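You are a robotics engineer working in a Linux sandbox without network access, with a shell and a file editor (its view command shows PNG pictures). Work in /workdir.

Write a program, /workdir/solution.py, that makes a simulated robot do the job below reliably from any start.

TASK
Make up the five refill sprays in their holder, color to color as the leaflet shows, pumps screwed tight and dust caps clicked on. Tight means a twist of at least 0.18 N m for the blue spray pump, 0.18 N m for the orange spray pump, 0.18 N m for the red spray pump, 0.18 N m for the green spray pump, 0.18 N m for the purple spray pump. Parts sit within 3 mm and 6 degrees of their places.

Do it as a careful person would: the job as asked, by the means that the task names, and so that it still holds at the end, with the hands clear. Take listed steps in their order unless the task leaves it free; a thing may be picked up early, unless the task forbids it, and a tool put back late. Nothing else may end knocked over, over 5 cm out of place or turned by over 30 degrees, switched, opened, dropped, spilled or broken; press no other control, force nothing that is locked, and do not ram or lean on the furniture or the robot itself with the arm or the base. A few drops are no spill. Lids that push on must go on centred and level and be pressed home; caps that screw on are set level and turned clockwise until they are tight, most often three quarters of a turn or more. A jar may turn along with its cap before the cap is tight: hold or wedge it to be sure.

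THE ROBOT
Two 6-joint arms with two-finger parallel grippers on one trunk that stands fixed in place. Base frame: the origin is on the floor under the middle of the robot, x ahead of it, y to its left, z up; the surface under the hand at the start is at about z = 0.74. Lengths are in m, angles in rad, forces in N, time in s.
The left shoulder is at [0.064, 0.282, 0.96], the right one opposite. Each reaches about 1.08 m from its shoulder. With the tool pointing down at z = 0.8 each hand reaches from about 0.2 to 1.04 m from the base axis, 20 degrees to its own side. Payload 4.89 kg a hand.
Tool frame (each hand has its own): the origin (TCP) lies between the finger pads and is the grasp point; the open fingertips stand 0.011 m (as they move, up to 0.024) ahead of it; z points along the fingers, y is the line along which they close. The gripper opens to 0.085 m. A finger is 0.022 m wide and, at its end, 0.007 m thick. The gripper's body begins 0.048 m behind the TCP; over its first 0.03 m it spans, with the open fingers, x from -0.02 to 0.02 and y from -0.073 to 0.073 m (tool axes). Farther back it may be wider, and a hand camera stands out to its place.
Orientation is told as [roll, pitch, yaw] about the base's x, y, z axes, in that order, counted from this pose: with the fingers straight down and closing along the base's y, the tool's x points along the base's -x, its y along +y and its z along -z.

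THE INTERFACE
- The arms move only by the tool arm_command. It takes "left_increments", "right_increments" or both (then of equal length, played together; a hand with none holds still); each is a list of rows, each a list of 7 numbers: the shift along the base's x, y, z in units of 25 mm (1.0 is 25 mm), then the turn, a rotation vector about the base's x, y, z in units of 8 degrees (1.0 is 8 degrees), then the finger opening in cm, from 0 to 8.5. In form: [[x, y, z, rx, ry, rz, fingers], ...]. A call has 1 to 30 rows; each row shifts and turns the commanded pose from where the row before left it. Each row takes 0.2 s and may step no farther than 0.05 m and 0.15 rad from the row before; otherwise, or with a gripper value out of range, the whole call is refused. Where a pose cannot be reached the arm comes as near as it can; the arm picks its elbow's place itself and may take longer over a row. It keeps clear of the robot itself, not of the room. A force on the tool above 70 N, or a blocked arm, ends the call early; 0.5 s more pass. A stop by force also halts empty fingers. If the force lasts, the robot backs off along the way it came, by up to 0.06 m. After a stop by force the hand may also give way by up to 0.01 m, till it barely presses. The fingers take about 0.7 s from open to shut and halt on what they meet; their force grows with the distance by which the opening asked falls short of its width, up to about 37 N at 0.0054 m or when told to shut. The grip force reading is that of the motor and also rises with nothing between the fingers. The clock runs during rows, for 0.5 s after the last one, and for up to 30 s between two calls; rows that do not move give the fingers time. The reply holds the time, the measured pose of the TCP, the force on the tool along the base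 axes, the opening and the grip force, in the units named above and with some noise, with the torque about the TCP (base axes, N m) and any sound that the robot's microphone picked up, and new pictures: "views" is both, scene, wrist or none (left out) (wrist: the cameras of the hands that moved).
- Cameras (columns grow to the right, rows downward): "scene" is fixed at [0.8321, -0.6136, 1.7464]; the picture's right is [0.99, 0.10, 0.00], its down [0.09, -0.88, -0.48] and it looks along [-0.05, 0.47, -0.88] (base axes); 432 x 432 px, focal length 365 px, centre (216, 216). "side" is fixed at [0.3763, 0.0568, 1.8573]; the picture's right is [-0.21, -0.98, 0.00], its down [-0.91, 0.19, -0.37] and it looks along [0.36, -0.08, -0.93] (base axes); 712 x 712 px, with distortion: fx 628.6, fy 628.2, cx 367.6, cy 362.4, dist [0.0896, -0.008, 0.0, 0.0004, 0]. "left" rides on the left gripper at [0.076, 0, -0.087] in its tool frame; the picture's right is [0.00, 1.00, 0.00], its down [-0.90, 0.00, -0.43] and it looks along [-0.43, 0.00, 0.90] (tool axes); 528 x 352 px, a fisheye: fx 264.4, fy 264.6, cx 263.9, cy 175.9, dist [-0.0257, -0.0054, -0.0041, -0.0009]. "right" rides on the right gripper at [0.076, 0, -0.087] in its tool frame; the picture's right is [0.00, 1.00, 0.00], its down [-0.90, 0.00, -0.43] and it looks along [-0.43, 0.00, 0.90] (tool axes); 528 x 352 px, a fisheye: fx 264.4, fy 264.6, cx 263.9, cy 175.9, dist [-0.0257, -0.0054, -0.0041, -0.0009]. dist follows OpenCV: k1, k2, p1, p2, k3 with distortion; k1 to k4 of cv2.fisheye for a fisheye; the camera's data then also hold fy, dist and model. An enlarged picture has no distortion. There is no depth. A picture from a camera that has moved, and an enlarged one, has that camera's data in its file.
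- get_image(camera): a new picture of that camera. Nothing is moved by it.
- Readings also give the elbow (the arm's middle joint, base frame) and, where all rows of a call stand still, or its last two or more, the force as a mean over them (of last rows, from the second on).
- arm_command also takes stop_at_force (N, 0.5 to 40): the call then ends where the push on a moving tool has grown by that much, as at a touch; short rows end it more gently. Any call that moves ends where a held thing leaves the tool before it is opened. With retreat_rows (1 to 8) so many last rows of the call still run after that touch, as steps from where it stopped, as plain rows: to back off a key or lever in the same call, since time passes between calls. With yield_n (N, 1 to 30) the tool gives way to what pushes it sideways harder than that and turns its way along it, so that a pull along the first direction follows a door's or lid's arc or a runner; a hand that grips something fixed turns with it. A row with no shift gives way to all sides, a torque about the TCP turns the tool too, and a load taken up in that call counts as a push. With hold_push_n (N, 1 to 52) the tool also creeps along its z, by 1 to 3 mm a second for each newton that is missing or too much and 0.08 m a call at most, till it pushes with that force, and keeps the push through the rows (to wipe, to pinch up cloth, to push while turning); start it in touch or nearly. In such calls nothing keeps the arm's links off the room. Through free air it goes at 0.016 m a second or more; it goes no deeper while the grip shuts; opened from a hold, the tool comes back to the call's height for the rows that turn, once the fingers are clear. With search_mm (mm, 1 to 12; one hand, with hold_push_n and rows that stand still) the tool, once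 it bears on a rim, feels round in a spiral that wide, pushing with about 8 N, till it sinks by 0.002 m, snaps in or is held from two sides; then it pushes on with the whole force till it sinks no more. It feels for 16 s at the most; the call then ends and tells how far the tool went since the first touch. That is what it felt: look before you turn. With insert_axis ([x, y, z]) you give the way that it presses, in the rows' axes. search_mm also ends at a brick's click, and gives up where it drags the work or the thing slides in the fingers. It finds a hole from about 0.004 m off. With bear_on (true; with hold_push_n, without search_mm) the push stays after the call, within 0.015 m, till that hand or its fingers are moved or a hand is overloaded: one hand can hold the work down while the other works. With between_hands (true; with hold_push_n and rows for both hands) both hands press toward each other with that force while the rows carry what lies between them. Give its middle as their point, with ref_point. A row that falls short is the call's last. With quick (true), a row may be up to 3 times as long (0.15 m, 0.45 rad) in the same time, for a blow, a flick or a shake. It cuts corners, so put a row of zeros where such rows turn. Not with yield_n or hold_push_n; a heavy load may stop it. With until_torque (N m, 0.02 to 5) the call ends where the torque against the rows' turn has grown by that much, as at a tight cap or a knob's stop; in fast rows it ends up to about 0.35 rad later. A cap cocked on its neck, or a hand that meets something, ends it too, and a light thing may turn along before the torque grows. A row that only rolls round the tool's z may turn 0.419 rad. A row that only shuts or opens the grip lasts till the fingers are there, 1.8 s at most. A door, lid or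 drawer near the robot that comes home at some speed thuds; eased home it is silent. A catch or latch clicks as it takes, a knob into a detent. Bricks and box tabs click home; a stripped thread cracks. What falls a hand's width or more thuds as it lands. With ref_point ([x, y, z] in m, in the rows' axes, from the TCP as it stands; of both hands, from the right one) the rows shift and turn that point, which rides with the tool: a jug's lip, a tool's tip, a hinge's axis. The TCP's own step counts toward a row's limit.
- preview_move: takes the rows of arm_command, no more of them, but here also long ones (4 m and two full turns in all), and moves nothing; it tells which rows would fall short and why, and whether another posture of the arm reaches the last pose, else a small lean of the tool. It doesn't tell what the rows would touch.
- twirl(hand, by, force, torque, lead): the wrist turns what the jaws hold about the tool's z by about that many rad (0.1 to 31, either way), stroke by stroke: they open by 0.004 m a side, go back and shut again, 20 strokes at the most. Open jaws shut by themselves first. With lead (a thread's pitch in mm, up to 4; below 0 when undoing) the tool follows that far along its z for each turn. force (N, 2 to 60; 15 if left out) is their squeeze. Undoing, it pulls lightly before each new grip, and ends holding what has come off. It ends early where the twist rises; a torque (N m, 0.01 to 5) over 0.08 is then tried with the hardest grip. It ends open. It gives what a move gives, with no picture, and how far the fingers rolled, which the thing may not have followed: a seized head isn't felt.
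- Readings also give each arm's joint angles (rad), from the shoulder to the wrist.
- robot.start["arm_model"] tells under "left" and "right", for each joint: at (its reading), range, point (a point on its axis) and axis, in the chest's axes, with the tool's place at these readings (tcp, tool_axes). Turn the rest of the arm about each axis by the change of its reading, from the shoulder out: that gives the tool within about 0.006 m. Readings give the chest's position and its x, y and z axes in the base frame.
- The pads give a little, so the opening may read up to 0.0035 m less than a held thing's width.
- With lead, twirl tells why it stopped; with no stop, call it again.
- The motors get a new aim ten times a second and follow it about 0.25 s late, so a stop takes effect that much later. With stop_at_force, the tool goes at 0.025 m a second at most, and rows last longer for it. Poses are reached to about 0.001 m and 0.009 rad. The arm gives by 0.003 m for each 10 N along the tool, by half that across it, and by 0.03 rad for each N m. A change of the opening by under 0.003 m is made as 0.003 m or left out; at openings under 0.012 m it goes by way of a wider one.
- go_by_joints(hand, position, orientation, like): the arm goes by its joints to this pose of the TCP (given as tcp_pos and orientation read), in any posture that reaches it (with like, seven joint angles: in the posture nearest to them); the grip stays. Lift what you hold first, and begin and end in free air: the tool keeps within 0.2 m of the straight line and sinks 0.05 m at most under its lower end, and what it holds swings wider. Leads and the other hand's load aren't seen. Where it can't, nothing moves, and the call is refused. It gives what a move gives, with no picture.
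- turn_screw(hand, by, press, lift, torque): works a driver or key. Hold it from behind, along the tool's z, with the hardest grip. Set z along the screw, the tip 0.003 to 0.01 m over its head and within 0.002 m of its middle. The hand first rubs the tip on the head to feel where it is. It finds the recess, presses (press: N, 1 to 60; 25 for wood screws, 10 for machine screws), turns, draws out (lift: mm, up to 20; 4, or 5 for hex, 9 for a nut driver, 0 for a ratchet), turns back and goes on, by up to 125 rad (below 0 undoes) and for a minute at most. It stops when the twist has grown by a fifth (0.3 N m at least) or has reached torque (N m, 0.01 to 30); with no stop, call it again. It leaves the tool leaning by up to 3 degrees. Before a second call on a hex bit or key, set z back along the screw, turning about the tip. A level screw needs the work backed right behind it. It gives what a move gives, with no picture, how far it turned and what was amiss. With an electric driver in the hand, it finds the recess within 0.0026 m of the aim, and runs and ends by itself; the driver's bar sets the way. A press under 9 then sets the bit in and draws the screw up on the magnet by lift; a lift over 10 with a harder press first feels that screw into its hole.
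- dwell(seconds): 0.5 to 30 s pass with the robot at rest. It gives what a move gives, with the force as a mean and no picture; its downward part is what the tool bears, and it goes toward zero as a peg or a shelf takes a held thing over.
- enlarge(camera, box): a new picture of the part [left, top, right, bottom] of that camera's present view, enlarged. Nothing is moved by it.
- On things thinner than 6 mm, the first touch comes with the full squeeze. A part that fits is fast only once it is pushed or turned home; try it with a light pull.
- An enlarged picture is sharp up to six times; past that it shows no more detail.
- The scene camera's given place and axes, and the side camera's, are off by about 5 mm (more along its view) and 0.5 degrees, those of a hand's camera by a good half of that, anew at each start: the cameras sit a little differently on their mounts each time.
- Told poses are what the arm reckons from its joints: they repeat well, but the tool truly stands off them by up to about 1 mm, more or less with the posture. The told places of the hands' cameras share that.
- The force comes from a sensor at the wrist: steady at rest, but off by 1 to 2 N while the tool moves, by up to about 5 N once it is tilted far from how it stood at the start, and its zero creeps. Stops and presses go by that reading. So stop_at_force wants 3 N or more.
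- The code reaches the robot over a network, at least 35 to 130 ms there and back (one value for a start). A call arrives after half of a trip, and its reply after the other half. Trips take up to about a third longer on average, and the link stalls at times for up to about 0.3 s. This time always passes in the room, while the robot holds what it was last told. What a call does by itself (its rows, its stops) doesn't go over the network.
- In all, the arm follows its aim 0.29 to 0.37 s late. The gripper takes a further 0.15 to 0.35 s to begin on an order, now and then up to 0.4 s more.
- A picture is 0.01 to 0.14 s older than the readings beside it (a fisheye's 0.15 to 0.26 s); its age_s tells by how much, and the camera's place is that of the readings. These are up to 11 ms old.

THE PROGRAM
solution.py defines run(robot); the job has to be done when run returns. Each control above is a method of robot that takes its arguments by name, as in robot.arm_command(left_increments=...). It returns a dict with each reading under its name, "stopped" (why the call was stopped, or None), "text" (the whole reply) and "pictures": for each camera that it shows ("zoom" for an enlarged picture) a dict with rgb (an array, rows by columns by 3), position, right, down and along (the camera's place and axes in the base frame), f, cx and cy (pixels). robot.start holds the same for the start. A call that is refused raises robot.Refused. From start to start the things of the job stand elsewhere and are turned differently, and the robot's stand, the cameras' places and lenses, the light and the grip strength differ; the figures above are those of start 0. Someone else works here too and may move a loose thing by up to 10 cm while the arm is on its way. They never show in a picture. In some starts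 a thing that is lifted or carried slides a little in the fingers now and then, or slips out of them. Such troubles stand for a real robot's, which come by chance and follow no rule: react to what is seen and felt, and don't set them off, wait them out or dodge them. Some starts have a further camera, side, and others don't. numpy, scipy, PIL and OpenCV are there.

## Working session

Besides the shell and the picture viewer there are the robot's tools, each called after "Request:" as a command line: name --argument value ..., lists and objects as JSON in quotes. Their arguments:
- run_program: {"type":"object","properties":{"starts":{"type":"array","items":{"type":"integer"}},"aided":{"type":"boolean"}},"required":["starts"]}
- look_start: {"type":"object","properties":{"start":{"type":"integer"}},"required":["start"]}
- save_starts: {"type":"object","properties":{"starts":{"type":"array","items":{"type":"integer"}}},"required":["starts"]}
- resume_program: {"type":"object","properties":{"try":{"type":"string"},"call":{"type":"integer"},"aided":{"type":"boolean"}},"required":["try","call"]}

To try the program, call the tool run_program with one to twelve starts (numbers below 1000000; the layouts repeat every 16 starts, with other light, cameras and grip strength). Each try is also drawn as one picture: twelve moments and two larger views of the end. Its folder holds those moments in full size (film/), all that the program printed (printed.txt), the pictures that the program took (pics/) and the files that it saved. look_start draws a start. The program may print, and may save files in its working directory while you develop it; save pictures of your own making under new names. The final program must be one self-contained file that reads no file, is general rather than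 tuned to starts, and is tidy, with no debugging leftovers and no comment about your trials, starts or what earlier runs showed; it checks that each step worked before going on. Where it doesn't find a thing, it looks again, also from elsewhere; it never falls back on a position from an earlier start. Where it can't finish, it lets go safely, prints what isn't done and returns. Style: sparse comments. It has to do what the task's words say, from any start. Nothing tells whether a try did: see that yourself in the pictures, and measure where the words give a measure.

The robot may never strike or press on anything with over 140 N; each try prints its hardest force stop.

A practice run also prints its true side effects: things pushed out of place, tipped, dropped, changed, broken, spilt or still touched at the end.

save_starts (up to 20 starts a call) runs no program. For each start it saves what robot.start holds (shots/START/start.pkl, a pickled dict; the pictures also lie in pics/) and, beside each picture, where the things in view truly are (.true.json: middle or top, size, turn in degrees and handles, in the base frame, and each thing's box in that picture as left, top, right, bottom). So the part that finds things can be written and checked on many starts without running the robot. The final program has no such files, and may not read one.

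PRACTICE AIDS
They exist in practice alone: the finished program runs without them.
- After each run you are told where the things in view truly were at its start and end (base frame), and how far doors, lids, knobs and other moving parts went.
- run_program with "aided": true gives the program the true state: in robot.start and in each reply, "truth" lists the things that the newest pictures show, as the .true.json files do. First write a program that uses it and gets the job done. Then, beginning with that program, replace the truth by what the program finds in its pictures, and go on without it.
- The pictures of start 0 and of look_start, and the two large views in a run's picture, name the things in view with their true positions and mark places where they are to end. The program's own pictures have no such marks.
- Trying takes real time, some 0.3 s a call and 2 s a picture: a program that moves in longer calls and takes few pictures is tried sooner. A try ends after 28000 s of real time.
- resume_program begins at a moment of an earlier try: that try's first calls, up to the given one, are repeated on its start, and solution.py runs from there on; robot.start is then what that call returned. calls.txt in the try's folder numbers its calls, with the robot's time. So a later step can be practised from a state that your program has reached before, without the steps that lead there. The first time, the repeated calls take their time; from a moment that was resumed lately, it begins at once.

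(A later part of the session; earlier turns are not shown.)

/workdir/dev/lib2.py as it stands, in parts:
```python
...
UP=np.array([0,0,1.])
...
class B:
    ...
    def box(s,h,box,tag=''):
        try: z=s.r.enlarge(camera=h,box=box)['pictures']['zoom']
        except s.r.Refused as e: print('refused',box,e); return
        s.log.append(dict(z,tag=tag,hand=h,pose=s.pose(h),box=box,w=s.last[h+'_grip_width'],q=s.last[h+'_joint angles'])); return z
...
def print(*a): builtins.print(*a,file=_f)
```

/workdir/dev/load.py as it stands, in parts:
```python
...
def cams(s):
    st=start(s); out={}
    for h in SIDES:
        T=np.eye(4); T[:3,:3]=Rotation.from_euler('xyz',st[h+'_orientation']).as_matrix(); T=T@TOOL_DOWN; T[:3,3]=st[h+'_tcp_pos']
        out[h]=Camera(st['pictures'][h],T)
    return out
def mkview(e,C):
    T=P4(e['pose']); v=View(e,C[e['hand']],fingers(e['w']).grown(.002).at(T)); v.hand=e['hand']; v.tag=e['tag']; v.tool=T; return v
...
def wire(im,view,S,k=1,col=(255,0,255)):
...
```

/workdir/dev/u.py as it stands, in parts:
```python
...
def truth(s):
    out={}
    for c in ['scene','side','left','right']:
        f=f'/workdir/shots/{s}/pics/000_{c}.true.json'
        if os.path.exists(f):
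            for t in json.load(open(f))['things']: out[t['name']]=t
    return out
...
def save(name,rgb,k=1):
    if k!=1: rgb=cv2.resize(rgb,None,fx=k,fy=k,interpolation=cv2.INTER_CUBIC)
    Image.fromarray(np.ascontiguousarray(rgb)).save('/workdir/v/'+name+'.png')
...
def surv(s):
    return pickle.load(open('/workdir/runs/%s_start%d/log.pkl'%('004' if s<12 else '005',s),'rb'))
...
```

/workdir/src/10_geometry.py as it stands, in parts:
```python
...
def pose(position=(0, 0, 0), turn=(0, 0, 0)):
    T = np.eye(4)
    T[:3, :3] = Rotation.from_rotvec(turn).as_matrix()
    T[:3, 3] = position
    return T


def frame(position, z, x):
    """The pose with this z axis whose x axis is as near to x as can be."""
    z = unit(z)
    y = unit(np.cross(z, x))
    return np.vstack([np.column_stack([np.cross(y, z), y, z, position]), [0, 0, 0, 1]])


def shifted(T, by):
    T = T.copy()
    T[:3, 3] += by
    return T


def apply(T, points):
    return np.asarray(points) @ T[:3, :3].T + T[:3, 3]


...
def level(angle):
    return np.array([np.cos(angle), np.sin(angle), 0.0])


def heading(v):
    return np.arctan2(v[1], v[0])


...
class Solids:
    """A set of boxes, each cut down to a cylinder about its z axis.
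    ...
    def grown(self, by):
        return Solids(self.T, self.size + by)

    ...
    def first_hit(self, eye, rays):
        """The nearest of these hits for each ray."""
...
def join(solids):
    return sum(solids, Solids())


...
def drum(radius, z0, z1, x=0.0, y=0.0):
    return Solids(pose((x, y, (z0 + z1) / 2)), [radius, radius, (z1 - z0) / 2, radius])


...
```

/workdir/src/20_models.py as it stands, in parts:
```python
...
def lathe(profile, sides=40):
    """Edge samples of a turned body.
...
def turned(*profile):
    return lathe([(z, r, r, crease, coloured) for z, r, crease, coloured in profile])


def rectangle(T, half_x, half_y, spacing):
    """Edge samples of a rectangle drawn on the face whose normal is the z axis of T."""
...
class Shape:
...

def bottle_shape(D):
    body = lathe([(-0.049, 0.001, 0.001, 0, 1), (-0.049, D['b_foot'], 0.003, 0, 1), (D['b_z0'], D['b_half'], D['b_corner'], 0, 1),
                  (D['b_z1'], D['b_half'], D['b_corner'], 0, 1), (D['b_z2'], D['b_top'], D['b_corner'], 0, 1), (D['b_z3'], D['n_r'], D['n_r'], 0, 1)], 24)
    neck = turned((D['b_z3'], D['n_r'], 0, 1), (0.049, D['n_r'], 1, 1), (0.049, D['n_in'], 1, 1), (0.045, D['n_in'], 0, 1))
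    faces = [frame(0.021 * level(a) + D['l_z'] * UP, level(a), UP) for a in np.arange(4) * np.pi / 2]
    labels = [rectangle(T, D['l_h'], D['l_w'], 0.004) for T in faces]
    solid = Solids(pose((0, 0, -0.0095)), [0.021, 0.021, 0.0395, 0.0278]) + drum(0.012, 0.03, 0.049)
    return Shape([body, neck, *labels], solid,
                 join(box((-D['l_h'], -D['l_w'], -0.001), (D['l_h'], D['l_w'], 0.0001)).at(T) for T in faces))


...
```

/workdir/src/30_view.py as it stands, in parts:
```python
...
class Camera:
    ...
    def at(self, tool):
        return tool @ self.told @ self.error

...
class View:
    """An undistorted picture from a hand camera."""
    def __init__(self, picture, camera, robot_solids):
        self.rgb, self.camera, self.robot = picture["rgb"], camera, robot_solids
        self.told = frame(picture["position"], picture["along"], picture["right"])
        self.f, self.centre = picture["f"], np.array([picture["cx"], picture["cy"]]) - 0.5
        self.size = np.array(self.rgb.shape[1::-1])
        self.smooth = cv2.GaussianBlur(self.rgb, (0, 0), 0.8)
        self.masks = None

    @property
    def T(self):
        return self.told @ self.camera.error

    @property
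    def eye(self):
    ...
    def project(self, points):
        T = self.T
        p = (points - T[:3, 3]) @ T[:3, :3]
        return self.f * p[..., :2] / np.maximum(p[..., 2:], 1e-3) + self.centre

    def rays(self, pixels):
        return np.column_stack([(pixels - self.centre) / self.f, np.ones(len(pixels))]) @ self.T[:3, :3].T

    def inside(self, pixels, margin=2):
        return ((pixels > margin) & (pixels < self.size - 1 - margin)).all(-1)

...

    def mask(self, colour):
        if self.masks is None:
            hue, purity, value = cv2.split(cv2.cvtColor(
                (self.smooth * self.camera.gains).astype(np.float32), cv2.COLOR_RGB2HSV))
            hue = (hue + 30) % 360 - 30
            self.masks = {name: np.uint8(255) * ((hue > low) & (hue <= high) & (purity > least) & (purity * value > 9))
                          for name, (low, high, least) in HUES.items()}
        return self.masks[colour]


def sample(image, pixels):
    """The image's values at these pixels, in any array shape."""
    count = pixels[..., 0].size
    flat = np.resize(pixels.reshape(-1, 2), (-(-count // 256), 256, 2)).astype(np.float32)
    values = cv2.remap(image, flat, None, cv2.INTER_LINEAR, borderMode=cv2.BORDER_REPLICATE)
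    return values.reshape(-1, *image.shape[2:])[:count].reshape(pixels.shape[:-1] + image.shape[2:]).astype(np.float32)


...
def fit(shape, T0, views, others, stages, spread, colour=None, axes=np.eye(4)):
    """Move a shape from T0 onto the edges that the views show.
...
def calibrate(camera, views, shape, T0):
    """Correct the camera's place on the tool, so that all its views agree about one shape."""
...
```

View /workdir/v/a.png

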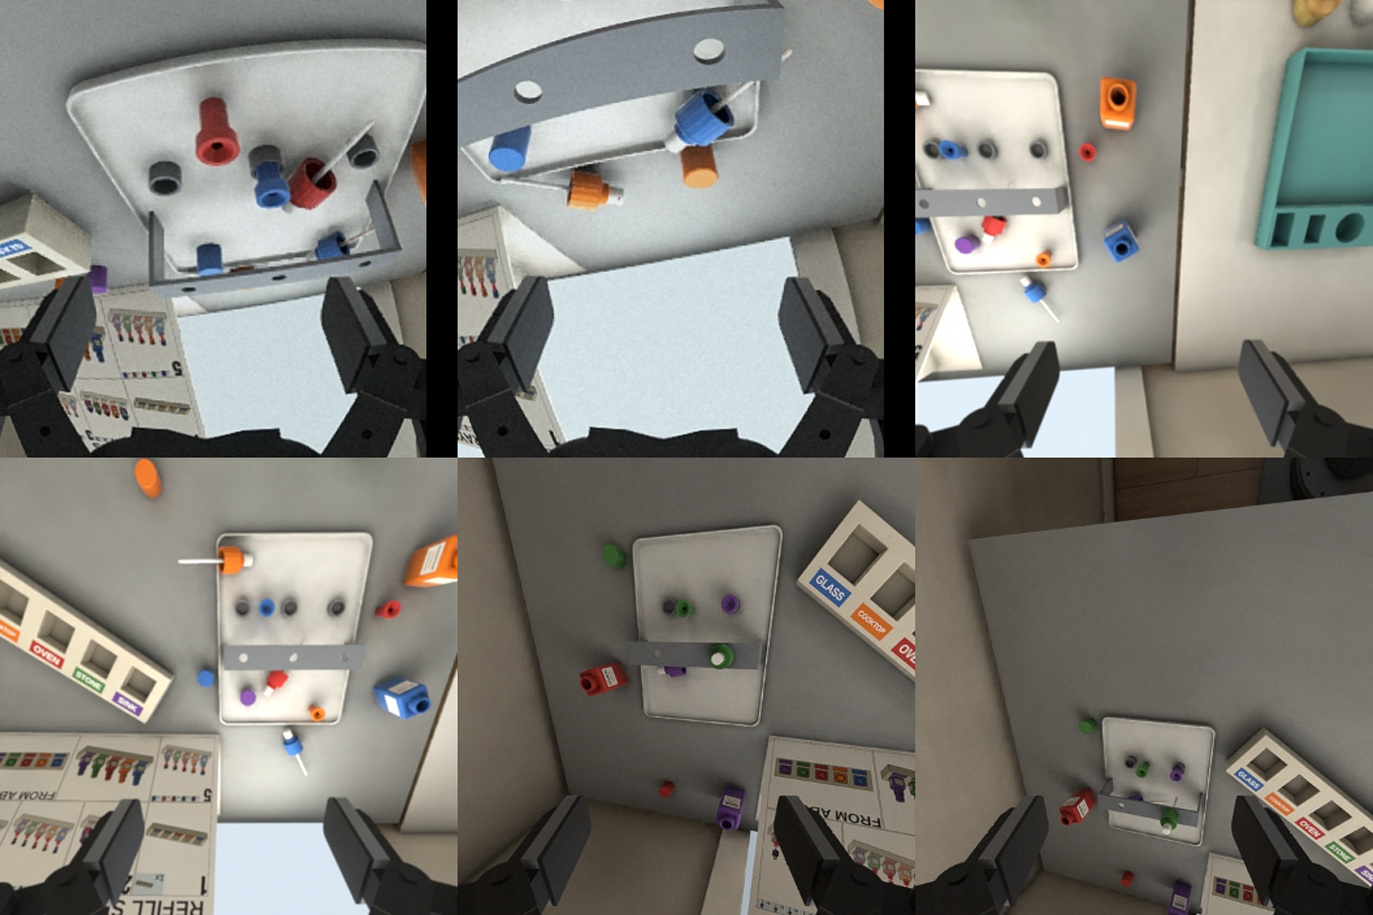

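```bash
cd /workdir/src; python - <<'E'
s=open('20_models.py').read()
i=s.index('def bottle_shape(D)')
s=s[:i]+'''def bottle_shape():
    body = lathe([(-0.049, 0.001, 0.001, 0, 1), (-0.049, 0.0188, 0.003, 0, 1), (-0.0455, 0.021, 0.0055, 0, 1),
                  (0.029, 0.021, 0.0055, 0, 1), (0.0314, 0.0198, 0.0055, 0, 1), (0.034, 0.0118, 0.0118, 0, 1)], 24)
    neck = turned((0.034, 0.0118, 0, 1), (0.049, 0.0118, 1, 1), (0.049, 0.0089, 1, 1), (0.048, 0.0089, 0, 1))
    faces = [frame(0.021 * level(a) + 0.008 * UP, level(a), UP) for a in np.arange(4) * np.pi / 2]
    labels = [rectangle(T, 0.015, 0.015, 0.004) for T in faces]
    solid = Solids(pose((0, 0, -0.009)), [0.021, 0.021, 0.04, 0.0274]) + drum(0.0118, 0.031, 0.049)
    paper = join(box((-0.0155, -0.0155, -0.001), (0.0155, 0.0155, 0.0001)).at(T) for T in faces)
    return Shape([body, neck, *labels], solid, paper)


def pod_shape():
    edges = turned((-0.0185, 0.003, 0, 1), (-0.0185, 0.0081, 1, 1), (0.0093, 0.0081, 0, 1), (0.0093, 0.01145, 1, 1),
                   (0.0185, 0.01145, 1, 1), (0.0185, 0.0082, 1, 1), (0.0135, 0.0031, 1, 1), (0.0125, 0.0031, 0, 1))
    return Shape([edges], drum(0.0081, -0.0185, 0.0093) + drum(0.01145, 0.0093, 0.0185))


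def pump_shape():
    head = turned((0.008, 0.014, 0, 1), (0.007, 0.014, 1, 1), (0.007, 0.0154, 1, 1), (0.031, 0.0154, 1, 1),
                  (0.031, 0.0095, 0, 1), (0.0387, 0.0095, 1, 1), (0.0387, 0.007, 1, 0), (0.0527, 0.007, 0, 0),
                  (0.0527, 0.001, 0, 0))
    tube = turned((-0.0526, 0.0002, 0, 0), (-0.052, 0.0014, 0, 0), (-0.0506, 0.00195, 0, 0), (0.007, 0.00195, 0, 0))
    return Shape([head, tube], drum(0.0154, 0.007, 0.031) + drum(0.0095, 0.031, 0.0387),
                 drum(0.007, 0.0387, 0.0527) + drum(0.002, -0.0526, 0.007))


def cap_shape():
    edges = turned((-0.013, 0.012, 0, 1), (-0.014, 0.012, 1, 1), (-0.014, 0.01345, 1, 1), (0.0133, 0.01345, 0, 1),
                   (0.014, 0.0126, 1, 1), (0.014, 0.001, 0, 1))
    return Shape([edges], drum(0.01345, -0.014, 0.014))


# The holder's frame lies on its top, with x from the blue pocket to the purple one.
POCKETS = {colour: np.array([0.068 * (i - 2), 0.008, 0]) for i, colour in enumerate(COLOURS)}
LABELS = {colour: pocket + [0, -0.0387, 0.0003] for colour, pocket in POCKETS.items()}
HOLDER_TOP = TABLE + 0.04


def holder_shape():
    edges = ([rectangle(pose(), 0.1747, 0.0447, 0.012)]
             + [rectangle(pose(p), 0.0221, 0.0221, 0.009) for p in POCKETS.values()]
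             + [rectangle(pose(p), 0.025, 0.0095, 0.004) for p in LABELS.values()])
    ribs = [0.068 * i + d for i in np.arange(-2.5, 3) for d in (-0.012, 0.012)]
    ribs[0], ribs[-1] = -0.175, 0.175
    solid = (box((-0.175, -0.045, -0.04), (0.175, -0.014, 0)) + box((-0.175, 0.03, -0.04), (0.175, 0.045, 0))
             + box((-0.175, -0.045, -0.04), (0.175, 0.045, -0.03))
             + join(box((a, -0.045, -0.04), (b, 0.045, 0)) for a, b in zip(ribs[::2], ribs[1::2])))
    return Shape(edges, plain=solid)


def tray_shape():
    edges = [rectangle(pose((0, 0, 0.01)), 0.139, 0.11, 0.02), rectangle(pose((0.019, 0, 0.072)), 0.017, 0.1, 0.008)]
    solid = box((-0.14, -0.11, 0), (0.14, 0.11, 0.004)) + box((0.002, -0.1, 0.068), (0.036, 0.1, 0.072))
    for s in (1, -1):
        solid += (box((s * 0.135, -0.11, 0), (s * 0.14, 0.11, 0.012)) + box((-0.14, s * 0.106, 0), (0.14, s * 0.111, 0.012))
                  + box((0.002, s * 0.096, 0), (0.036, s * 0.1, 0.072)))
    return Shape(edges, plain=solid)


def leaflet_shape():
    lean = 0.49
    rise = np.array([np.sin(lean), 0, np.cos(lean)])
    sheet = frame(0.1485 * rise, np.cross(rise, Y), rise)
    solid = box((-0.15, -0.212, -0.03), (0.15, 0.212, 0)).at(sheet) + box((0, -0.212, 0), (0.16, 0.212, 0.006))
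    return Shape([rectangle(sheet, 0.1485, 0.21, 0.02)], plain=solid)


SHAPES = {"bottle": bottle_shape(), "pod": pod_shape(), "pump": pump_shape(), "cap": cap_shape(),
          "holder": holder_shape(), "tray": tray_shape(), "leaflet": leaflet_shape()}
SOCKET_ROWS = [[(-0.047, y, 0.018) for y in row] for row in ((-0.072, 0, 0.072), (-0.05, 0.05))]

# Height of each part's middle over the holder's top, once it is in place.
SEATS = {"bottle": 0.019, "pod": 0.0587, "pump": 0.049, "cap": 0.094}
THREAD_PITCH, THREAD_LENGTH = 0.003, 0.009
'''
open('20_models.py','w').write(s)
s=open('30_view.py').read()
s=s.replace('''        self.masks = None

''','''        self.masks = None

''')
open('30_view.py','w').write(s)
E
cat > 40_room.py <<'E'


# ---------------------------------------------------------------- finding the room

def seen_values(views, points, image):
    """What each view's image shows at the points; nan where it does not see them."""
    values = []
    for view in views:
        pixels = view.project(points)
        values.append(np.where(view.inside(pixels) & (sample(view.clear, pixels) > 200),
                               sample(image(view), pixels), np.nan))
    return np.array(values)


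def mean_seen(values, axis=0):
    return np.nansum(values, axis) / (np.isfinite(values).sum(axis) + 0.01)


def grid(xs, ys, z):
    return np.stack(np.meshgrid(xs, ys, z), -1).reshape(-1, 3)


def balance(camera, views):
    """Take the camera's colour cast from the grey table."""
    points = grid(np.arange(0.45, 0.7, 0.01), np.arange(-0.45, 0.45, 0.01), TABLE)
    grey = np.array([np.nanmedian(seen_values(views, points, lambda view: view.smooth[..., i].copy()))
                     for i in range(3)])
    camera.gains = 128 / grey
    for view in views:
        view.masks = None


def contrast(views, points, across):
    """The mean step in shade across edges at these points."""
    return mean_seen(np.minimum(np.abs(seen_values(views, points + across, View.shade)
                                       - seen_values(views, points - across, View.shade)), 0.25))


def find_outline(views, edges, places):
    """The place at which an outline meets the most edges."""
    across = 0.004 * np.cross(edges[:, 1], edges[:, 2])
    return pose(places[contrast(views, places[:, None] + edges[:, 0], across).mean(1).argmax()])


def find_holder(views):
    """Look for the row of five coloured labels."""
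    places = grid(np.arange(0.45, 1.1, 0.004), np.arange(-0.45, 0.45, 0.004), HOLDER_TOP)
    red = mean_seen(seen_values(views, places, lambda view: view.mask("red")))
    places = places[np.argsort(-red)[:500]]
    yaws = np.radians(np.arange(0, 360, 2))
    scores = 0
    for colour in COLOURS:
        spots = LABELS[colour] - LABELS["red"] + grid((-0.02, 0, 0.02), (-0.006, 0.006), 0)
        spots = np.array([apply(pose(turn=yaw * UP), spots) for yaw in yaws])
        scores += np.sqrt(mean_seen(seen_values(views, places[:, None, None] + spots, lambda view: view.mask(colour))).mean(2))
    place, yaw = np.unravel_index(scores.argmax(), scores.shape)
    T = pose(places[place], yaws[yaw] * UP) @ pose(-LABELS["red"])
    return fit(SHAPES["holder"], T, views, Solids(), (0.007, 0.005, 0.003, 0.002), (0.01, 0.01, 0.002, 0.002, 0.002, 0.05))


def find_tray(views, side):
    shape = SHAPES["tray"]
    places = grid(np.arange(0.55, 1.0, 0.005), side * np.arange(0.1, 0.65, 0.005), TABLE)
    T, support = fit(shape, find_outline(views, shape.edges[::2], places), views, Solids(),
                     (0.006, 0.004, 0.002), (0.01, 0.01, 0.0003, 0.0003, 0.0003, 0.03))
    row = min(SOCKET_ROWS, key=lambda row: mean_seen(seen_values(views, apply(T, row), View.shade)).mean())
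    return (shape.solids + join(drum(0.012, 0, z + 0.002, x, y) for x, y, z in row)).at(T), support


def find_leaflet(views):
    shape = SHAPES["leaflet"]
    places = grid(np.arange(0.8, 1.15, 0.005), np.arange(-0.3, 0.3, 0.005), TABLE)
    T, support = fit(shape, find_outline(views, shape.edges, places), views, Solids(),
                     (0.008, 0.005, 0.003), (0.01, 0.01, 0.0003, 0.0003, 0.0003, 0.03))
    return shape.solids.at(T), support


def find_table_edge(views, axis, choices, span):
    """Where along this axis the table ends."""
    points = choices[:, None, None] * axis + span[:, None] * (X + Y - axis) + TABLE * UP
    return choices[np.percentile(contrast(views, points, 0.005 * axis), 40, axis=1).argmax()]
E
python - <<'E'
s=open('/workdir/src/30_view.py').read()
s=s.replace('''        self.masks = None

    @property
    def T''','''        self.masks = None
        spots = grid(*[(np.arange(44) + 0.5) * n / 44 for n in self.size], 0)[:, :2]
        free = np.isinf(robot_solids.first_hit(self.eye, self.rays(spots))).reshape(44, 44)
        self.clear = cv2.resize(cv2.erode(np.uint8(255) * free, np.ones((3, 3))), tuple(self.size))

    @property
    def T''')
s=s.replace('''    def mask(self, colour):''','''    def shade(self):
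        return np.log(self.smooth.min(2) + np.float32(8))

    def mask(self, colour):''')
open('/workdir/src/30_view.py','w').write(s)
E
cd ../dev; cat > r1.py <<'E'
from load import *
import time,warnings
ims=[]
for s in range(16):
    t0=time.time()
    C=cams(s); L=surv(s); t=truth(s)['bottle holder']
    V=[mkview(e,C) for e in L if e['tag']=='survey']
    for h in SIDES: balance(C[h],[v for v in V if v.hand==h])
    H,q=find_holder(V); e=(H[:2,3]-t['centre'][:2])*1e3,(np.degrees(heading(H[:3,0]))-t['yaw']+180)%360-180
    for h in SIDES: calibrate(C[h],[mkview(e,C) for e in L if e['tag']=='holder' and e['hand']==h],SHAPES['holder'],H)
    tr=[find_tray(V,k) for k in (1,-1)]; lf=find_leaflet(V)
    ed=[find_table_edge(V,X,np.arange(.25,.5,.003),np.arange(-.5,.5,.02)),find_table_edge(V,X,np.arange(1.05,1.35,.003),np.r_[-.55:-.3:.02,.3:.55:.02]),find_table_edge(V,Y,np.arange(-.9,-.5,.003),np.arange(.45,1.05,.02)),find_table_edge(V,Y,np.arange(.45,.9,.003),np.arange(.45,1.05,.02))]
    print(s,'H %.2f'%q,e[0].round(1),'%.1f'%e[1],*['T%s %d %.2f'%(x[0].T[0,:2,3].round(3),len(x[0])-8,x[1]) for x in tr],'L',(lf[0].T[1,:2,3]-[.08,0]).round(3),'%.2f'%lf[1],np.round(ed,3),'%.0fs'%(time.time()-t0))
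    if s in(0,5,10,12):
        for i in (1,2,5):
            ims.append(wire(V[i].rgb.copy(),V[i],tr[0][0]+tr[1][0]+lf[0]+V[i].robot.grown(-.002)+box((ed[0],ed[2],.7),(ed[1],ed[3],.74)))[100:])
save('a',grid(ims,3))
E
python r1.py
```

```text
0 H 0.80 [ 0.6 -1.4] -0.0 T[0.741 0.29 ] 3 0.64 T[ 0.741 -0.368] 2 0.82 L [ 0.901 -0.031] 0.66 [ 0.298  1.119 -0.72   0.579] 4s
1 H 0.49 [  2.  -16.9] -0.5 T[0.741 0.391] 3 0.89 T[ 0.741 -0.269] 2 0.59 L [0.903 0.067] 0.61 [ 0.298  1.125 -0.642  0.678] 4s
2 H 0.54 [ 0.1 19.4] 0.0 T[0.792 0.34 ] 3 0.67 T[ 0.789 -0.32 ] 2 0.72 L [0.96  0.016] 0.54 [ 0.349  1.17  -0.69   0.627] 4s
3 H 0.48 [ 0.8 20.9] -0.5 T[0.791 0.29 ] 3 0.86 T[ 0.79 -0.37] 2 0.83 L [ 0.953 -0.047] 0.83 [ 0.349  1.17  -0.723  0.576] 4s
4 H 0.56 [-0.7 15.2] -0.1 T[0.74 0.24] 3 0.49 T[ 0.758 -0.427] 2 0.70 L [ 0.892 -0.089] 0.56 [ 0.301  1.125 -0.768  0.528] 4s
5 H 0.77 [ 3.9 -0. ] -0.1 T[0.792 0.238] 3 0.61 T[ 0.794 -0.42 ] 2 0.50 L [ 0.962 -0.074] 0.42 [ 0.349  1.179 -0.783  0.528] 4s
6 H 0.51 [  2.2 -25.9] 0.4 T[0.79  0.389] 3 0.83 T[ 0.794 -0.271] 2 0.74 L [0.96  0.049] 0.61 [ 0.349  1.176 -0.645  0.675] 4s
7 H 0.53 [ 1.3 -0.8] -1.8 T[0.741 0.291] 3 0.88 T[ 0.741 -0.369] 2 0.79 L [ 0.898 -0.04 ] 0.81 [ 0.298  1.119 -0.72   0.576] 4s
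8 H 0.59 [-1.4 -3.9] -1.3 T[0.739 0.439] 3 0.82 T[ 0.741 -0.22 ] 2 0.64 L [0.911 0.103] 0.70 [ 0.298  1.125 -0.588  0.726] 4s
9 H 0.48 [ 0.7 25.5] 0.4 T[0.793 0.291] 3 0.63 T[ 0.791 -0.368] 2 0.81 L [ 0.955 -0.024] 0.79 [ 0.349  1.17  -0.72   0.579] 4s
10 H 0.63 [10.6 17.5] -0.4 T[0.845 0.341] 3 0.64 T[ 0.841 -0.317] 2 0.76 L [ 0.811 -0.211] 0.17 [ 0.4    1.221 -0.669  0.63 ] 4s
11 H 0.49 [ 1.2 25.5] 0.6 T[0.791 0.34 ] 3 0.80 T[ 0.79  -0.319] 2 0.81 L [0.954 0.002] 0.79 [ 0.349  1.167 -0.687  0.627] 4s
12 H 0.50 [-14.2   5.5] 0.2 T[0.842 0.389] 3 0.79 T[ 0.837 -0.269] 2 0.43 L [0.998 0.06 ] 0.62 [ 0.4    1.218 -0.642  0.675] 4s
13 H 0.52 [-2.2 24.6] 0.4 T[0.9   0.129] 2 0.30 T[ 0.74 -0.27] 2 0.83 L [0.907 0.053] 0.65 [ 0.298  1.116 -0.642  0.681] 4s
14 H 0.71 [1.8 0.2] 0.3 T[0.8   0.314] 3 0.35 T[ 0.793 -0.371] 2 0.64 L [ 0.967 -0.045] 0.60 [ 0.346  1.182 -0.726  0.582] 4s
15 H 0.67 [-1.8  1.8] 1.3 T[0.845 0.39 ] 3 0.38 T[ 0.84  -0.269] 2 0.76 L [1.008 0.062] 0.61 [ 0.403  1.221 -0.642  0.684] 4sTraceback (most recent call last):
  File "/workdir/dev/r1.py", line 17, in <module>
    save('a',grid(ims,3))
             ~~~~^^^^^^^
TypeError: grid() missing 1 required positional argument: 'z'
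```

View /workdir/v/a.png

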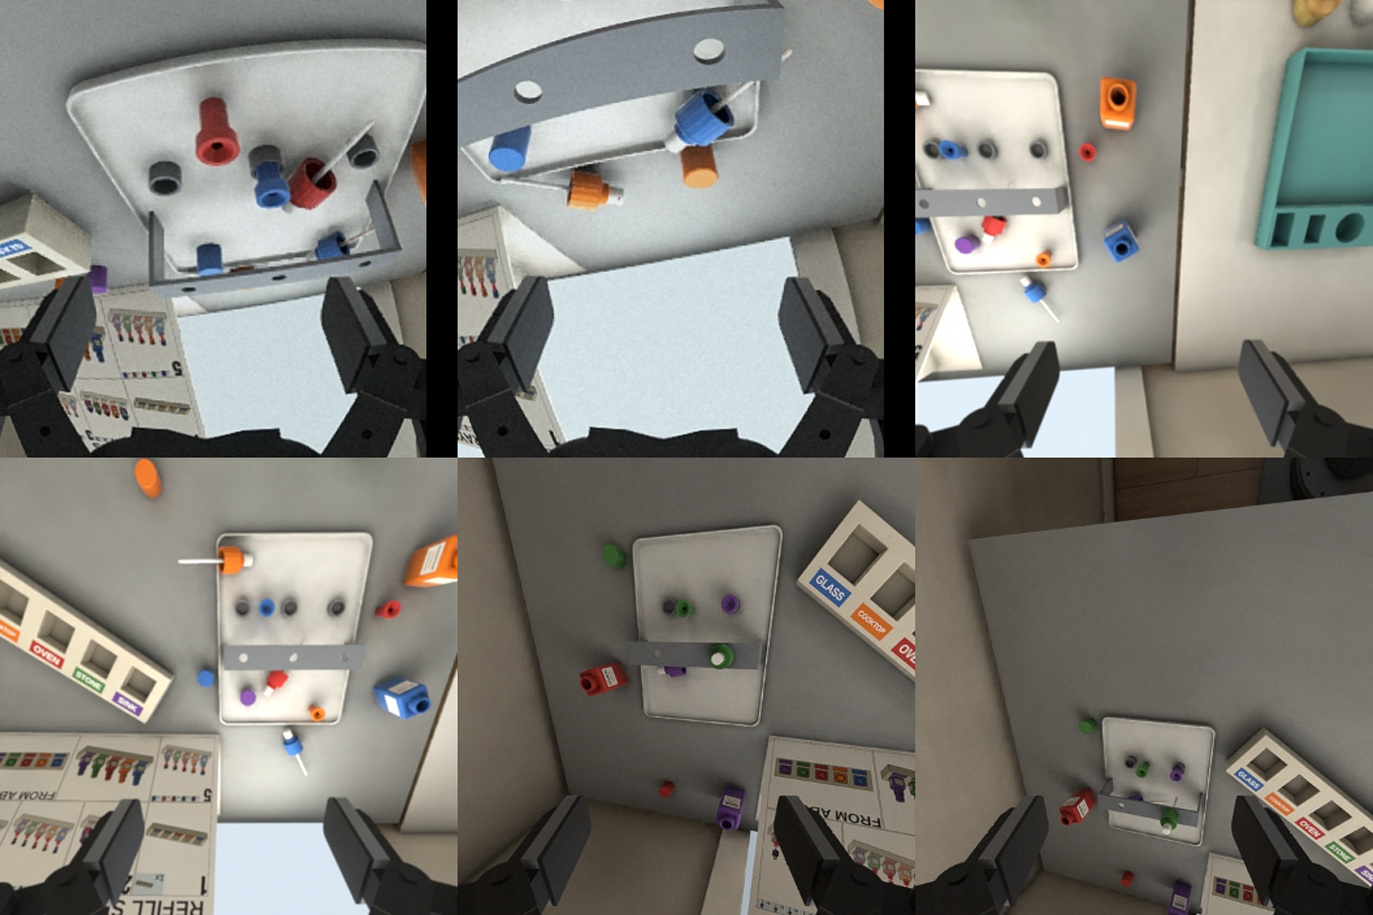

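```bash
cd /workdir/src; python - <<'E'
s=open('40_room.py').read()
i=s.index('def find_holder'); j=s.index('def find_tray')
s=s[:i]+'''def find_holder(views):
    """Look for the row of five coloured labels."""
    xs, ys = np.arange(0.3, 1.2, 0.003), np.arange(-0.6, 0.6, 0.003)
    places = lattice(xs, ys, HOLDER_TOP)
    maps = {}
    for colour in COLOURS:
        share = mean_seen(seen_values(views, places, lambda view: view.mask(colour))) / 255
        maps[colour] = cv2.GaussianBlur(np.float32(share.reshape(len(ys), -1)), (0, 0), 1.2)
    places = places[np.argsort(-maps["red"].ravel())[:1500]]
    turns = [pose(turn=yaw * UP) for yaw in np.radians(np.arange(0, 360, 1.5))]
    scores = 0
    for colour in COLOURS:
        spots = LABELS[colour] - LABELS["red"] + np.outer((-0.02, 0.02, -0.034, 0.034), X)
        spots = places[:, None, None] + np.array([apply(T, spots) for T in turns])
        share = sample(maps[colour], (spots[..., :2] - (xs[0], ys[0])) / 0.003)
        scores += np.sqrt(share[..., :2]).sum(2) - share[..., 2:].sum(2)
    place, turn = np.unravel_index(scores.argmax(), scores.shape)
    T = shifted(turns[turn], places[place]) @ pose(-LABELS["red"])
    return fit(SHAPES["holder"], T, views, Solids(), (0.006, 0.004, 0.003, 0.002),
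               (0.01, 0.01, 0.002, 0.002, 0.002, 0.05))


'''+s[j:]
s=s.replace('def grid(','def lattice(').replace('= grid(','= lattice(')
open('40_room.py','w').write(s)
s=open('30_view.py').read().replace('= grid(','= lattice(')
open('30_view.py','w').write(s)
E
cd ../dev; python r1.py
```

```text
0 H 0.52 [-1.1  0.5] -1.4 T[0.741 0.29 ] 3 0.65 T[ 0.741 -0.368] 2 0.83 L [ 0.901 -0.031] 0.67 [ 0.298  1.119 -0.717  0.579] 3s
1 H 0.53 [0.5 3.4] 0.8 T[0.74 0.39] 3 0.60 T[ 0.74  -0.269] 2 0.68 L [0.901 0.07 ] 0.50 [ 0.301  1.122 -0.642  0.678] 3s
2 H 0.49 [-5.3 -4.3] 0.0 T[0.792 0.34 ] 3 0.67 T[ 0.79  -0.321] 2 0.74 L [0.82  0.035] 0.21 [ 0.349  1.176 -0.693  0.627] 3s
3 H 0.72 [-1.3  3. ] 0.3 T[0.795 0.292] 3 0.65 T[ 0.786 -0.367] 2 0.78 L [ 0.822 -0.045] 0.41 [ 0.352  1.161 -0.72   0.579] 3s
4 H 0.56 [-4.4 -2.7] 0.2 T[0.739 0.242] 3 0.62 T[ 0.754 -0.43 ] 2 0.70 L [ 0.894 -0.093] 0.71 [ 0.298  1.116 -0.774  0.528] 3s
5 H 0.76 [ 3.9 -0. ] -0.1 T[0.792 0.238] 3 0.62 T[ 0.794 -0.42 ] 2 0.50 L [ 0.962 -0.074] 0.37 [ 0.349  1.179 -0.783  0.528] 3s
6 H 0.51 [-1.8 -2.4] 0.5 T[0.79 0.39] 3 0.85 T[ 0.794 -0.271] 2 0.73 L [0.959 0.05 ] 0.70 [ 0.352  1.173 -0.645  0.675] 3s
7 H 0.75 [-2.7 -0.3] -0.0 T[0.743 0.291] 3 0.78 T[ 0.741 -0.37 ] 2 0.76 L [ 0.898 -0.04 ] 0.76 [ 0.301  1.122 -0.72   0.576] 3s
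8 H 0.61 [-0.9 -3.8] -1.1 T[0.74 0.44] 3 0.84 T[ 0.741 -0.22 ] 2 0.64 L [0.911 0.103] 0.68 [ 0.298  1.125 -0.588  0.726] 3s
9 H 0.63 [0.3 1.9] -0.2 T[0.793 0.291] 3 0.63 T[ 0.791 -0.369] 2 0.84 L [ 0.955 -0.024] 0.81 [ 0.349  1.17  -0.72   0.579] 3s
10 H 0.60 [-4.   5.5] -0.8 T[0.842 0.34 ] 3 0.51 T[ 0.842 -0.32 ] 2 0.63 L [ 0.799 -0.245] 0.19 [ 0.397  1.224 -0.672  0.63 ] 3s
11 H 0.74 [1.5 1.8] 0.8 T[0.791 0.34 ] 3 0.82 T[ 0.79  -0.319] 2 0.84 L [0.954 0.002] 0.76 [ 0.349  1.167 -0.69   0.627] 4s
12 H 0.47 [ 0.2 -4.5] -1.1 T[0.842 0.389] 3 0.85 T[ 0.836 -0.271] 2 0.62 L [0.998 0.059] 0.61 [ 0.397  1.215 -0.648  0.675] 3s
13 H 0.52 [-6.8  6.2] 0.2 T[0.91  0.111] 3 0.36 T[ 0.741 -0.271] 2 0.62 L [0.905 0.057] 0.63 [ 0.295  1.149 -0.648  0.681] 3s
14 H 0.53 [-0.7  0.1] 1.5 T[0.796 0.319] 3 0.35 T[ 0.793 -0.371] 2 0.64 L [ 0.967 -0.044] 0.50 [ 0.346  1.179 -0.726  0.579] 3s
15 H 0.68 [0.5 2. ] 0.5 T[0.84  0.391] 3 0.69 T[ 0.84  -0.269] 2 0.80 L [1.009 0.061] 0.61 [ 0.397  1.221 -0.642  0.678] 3s
```

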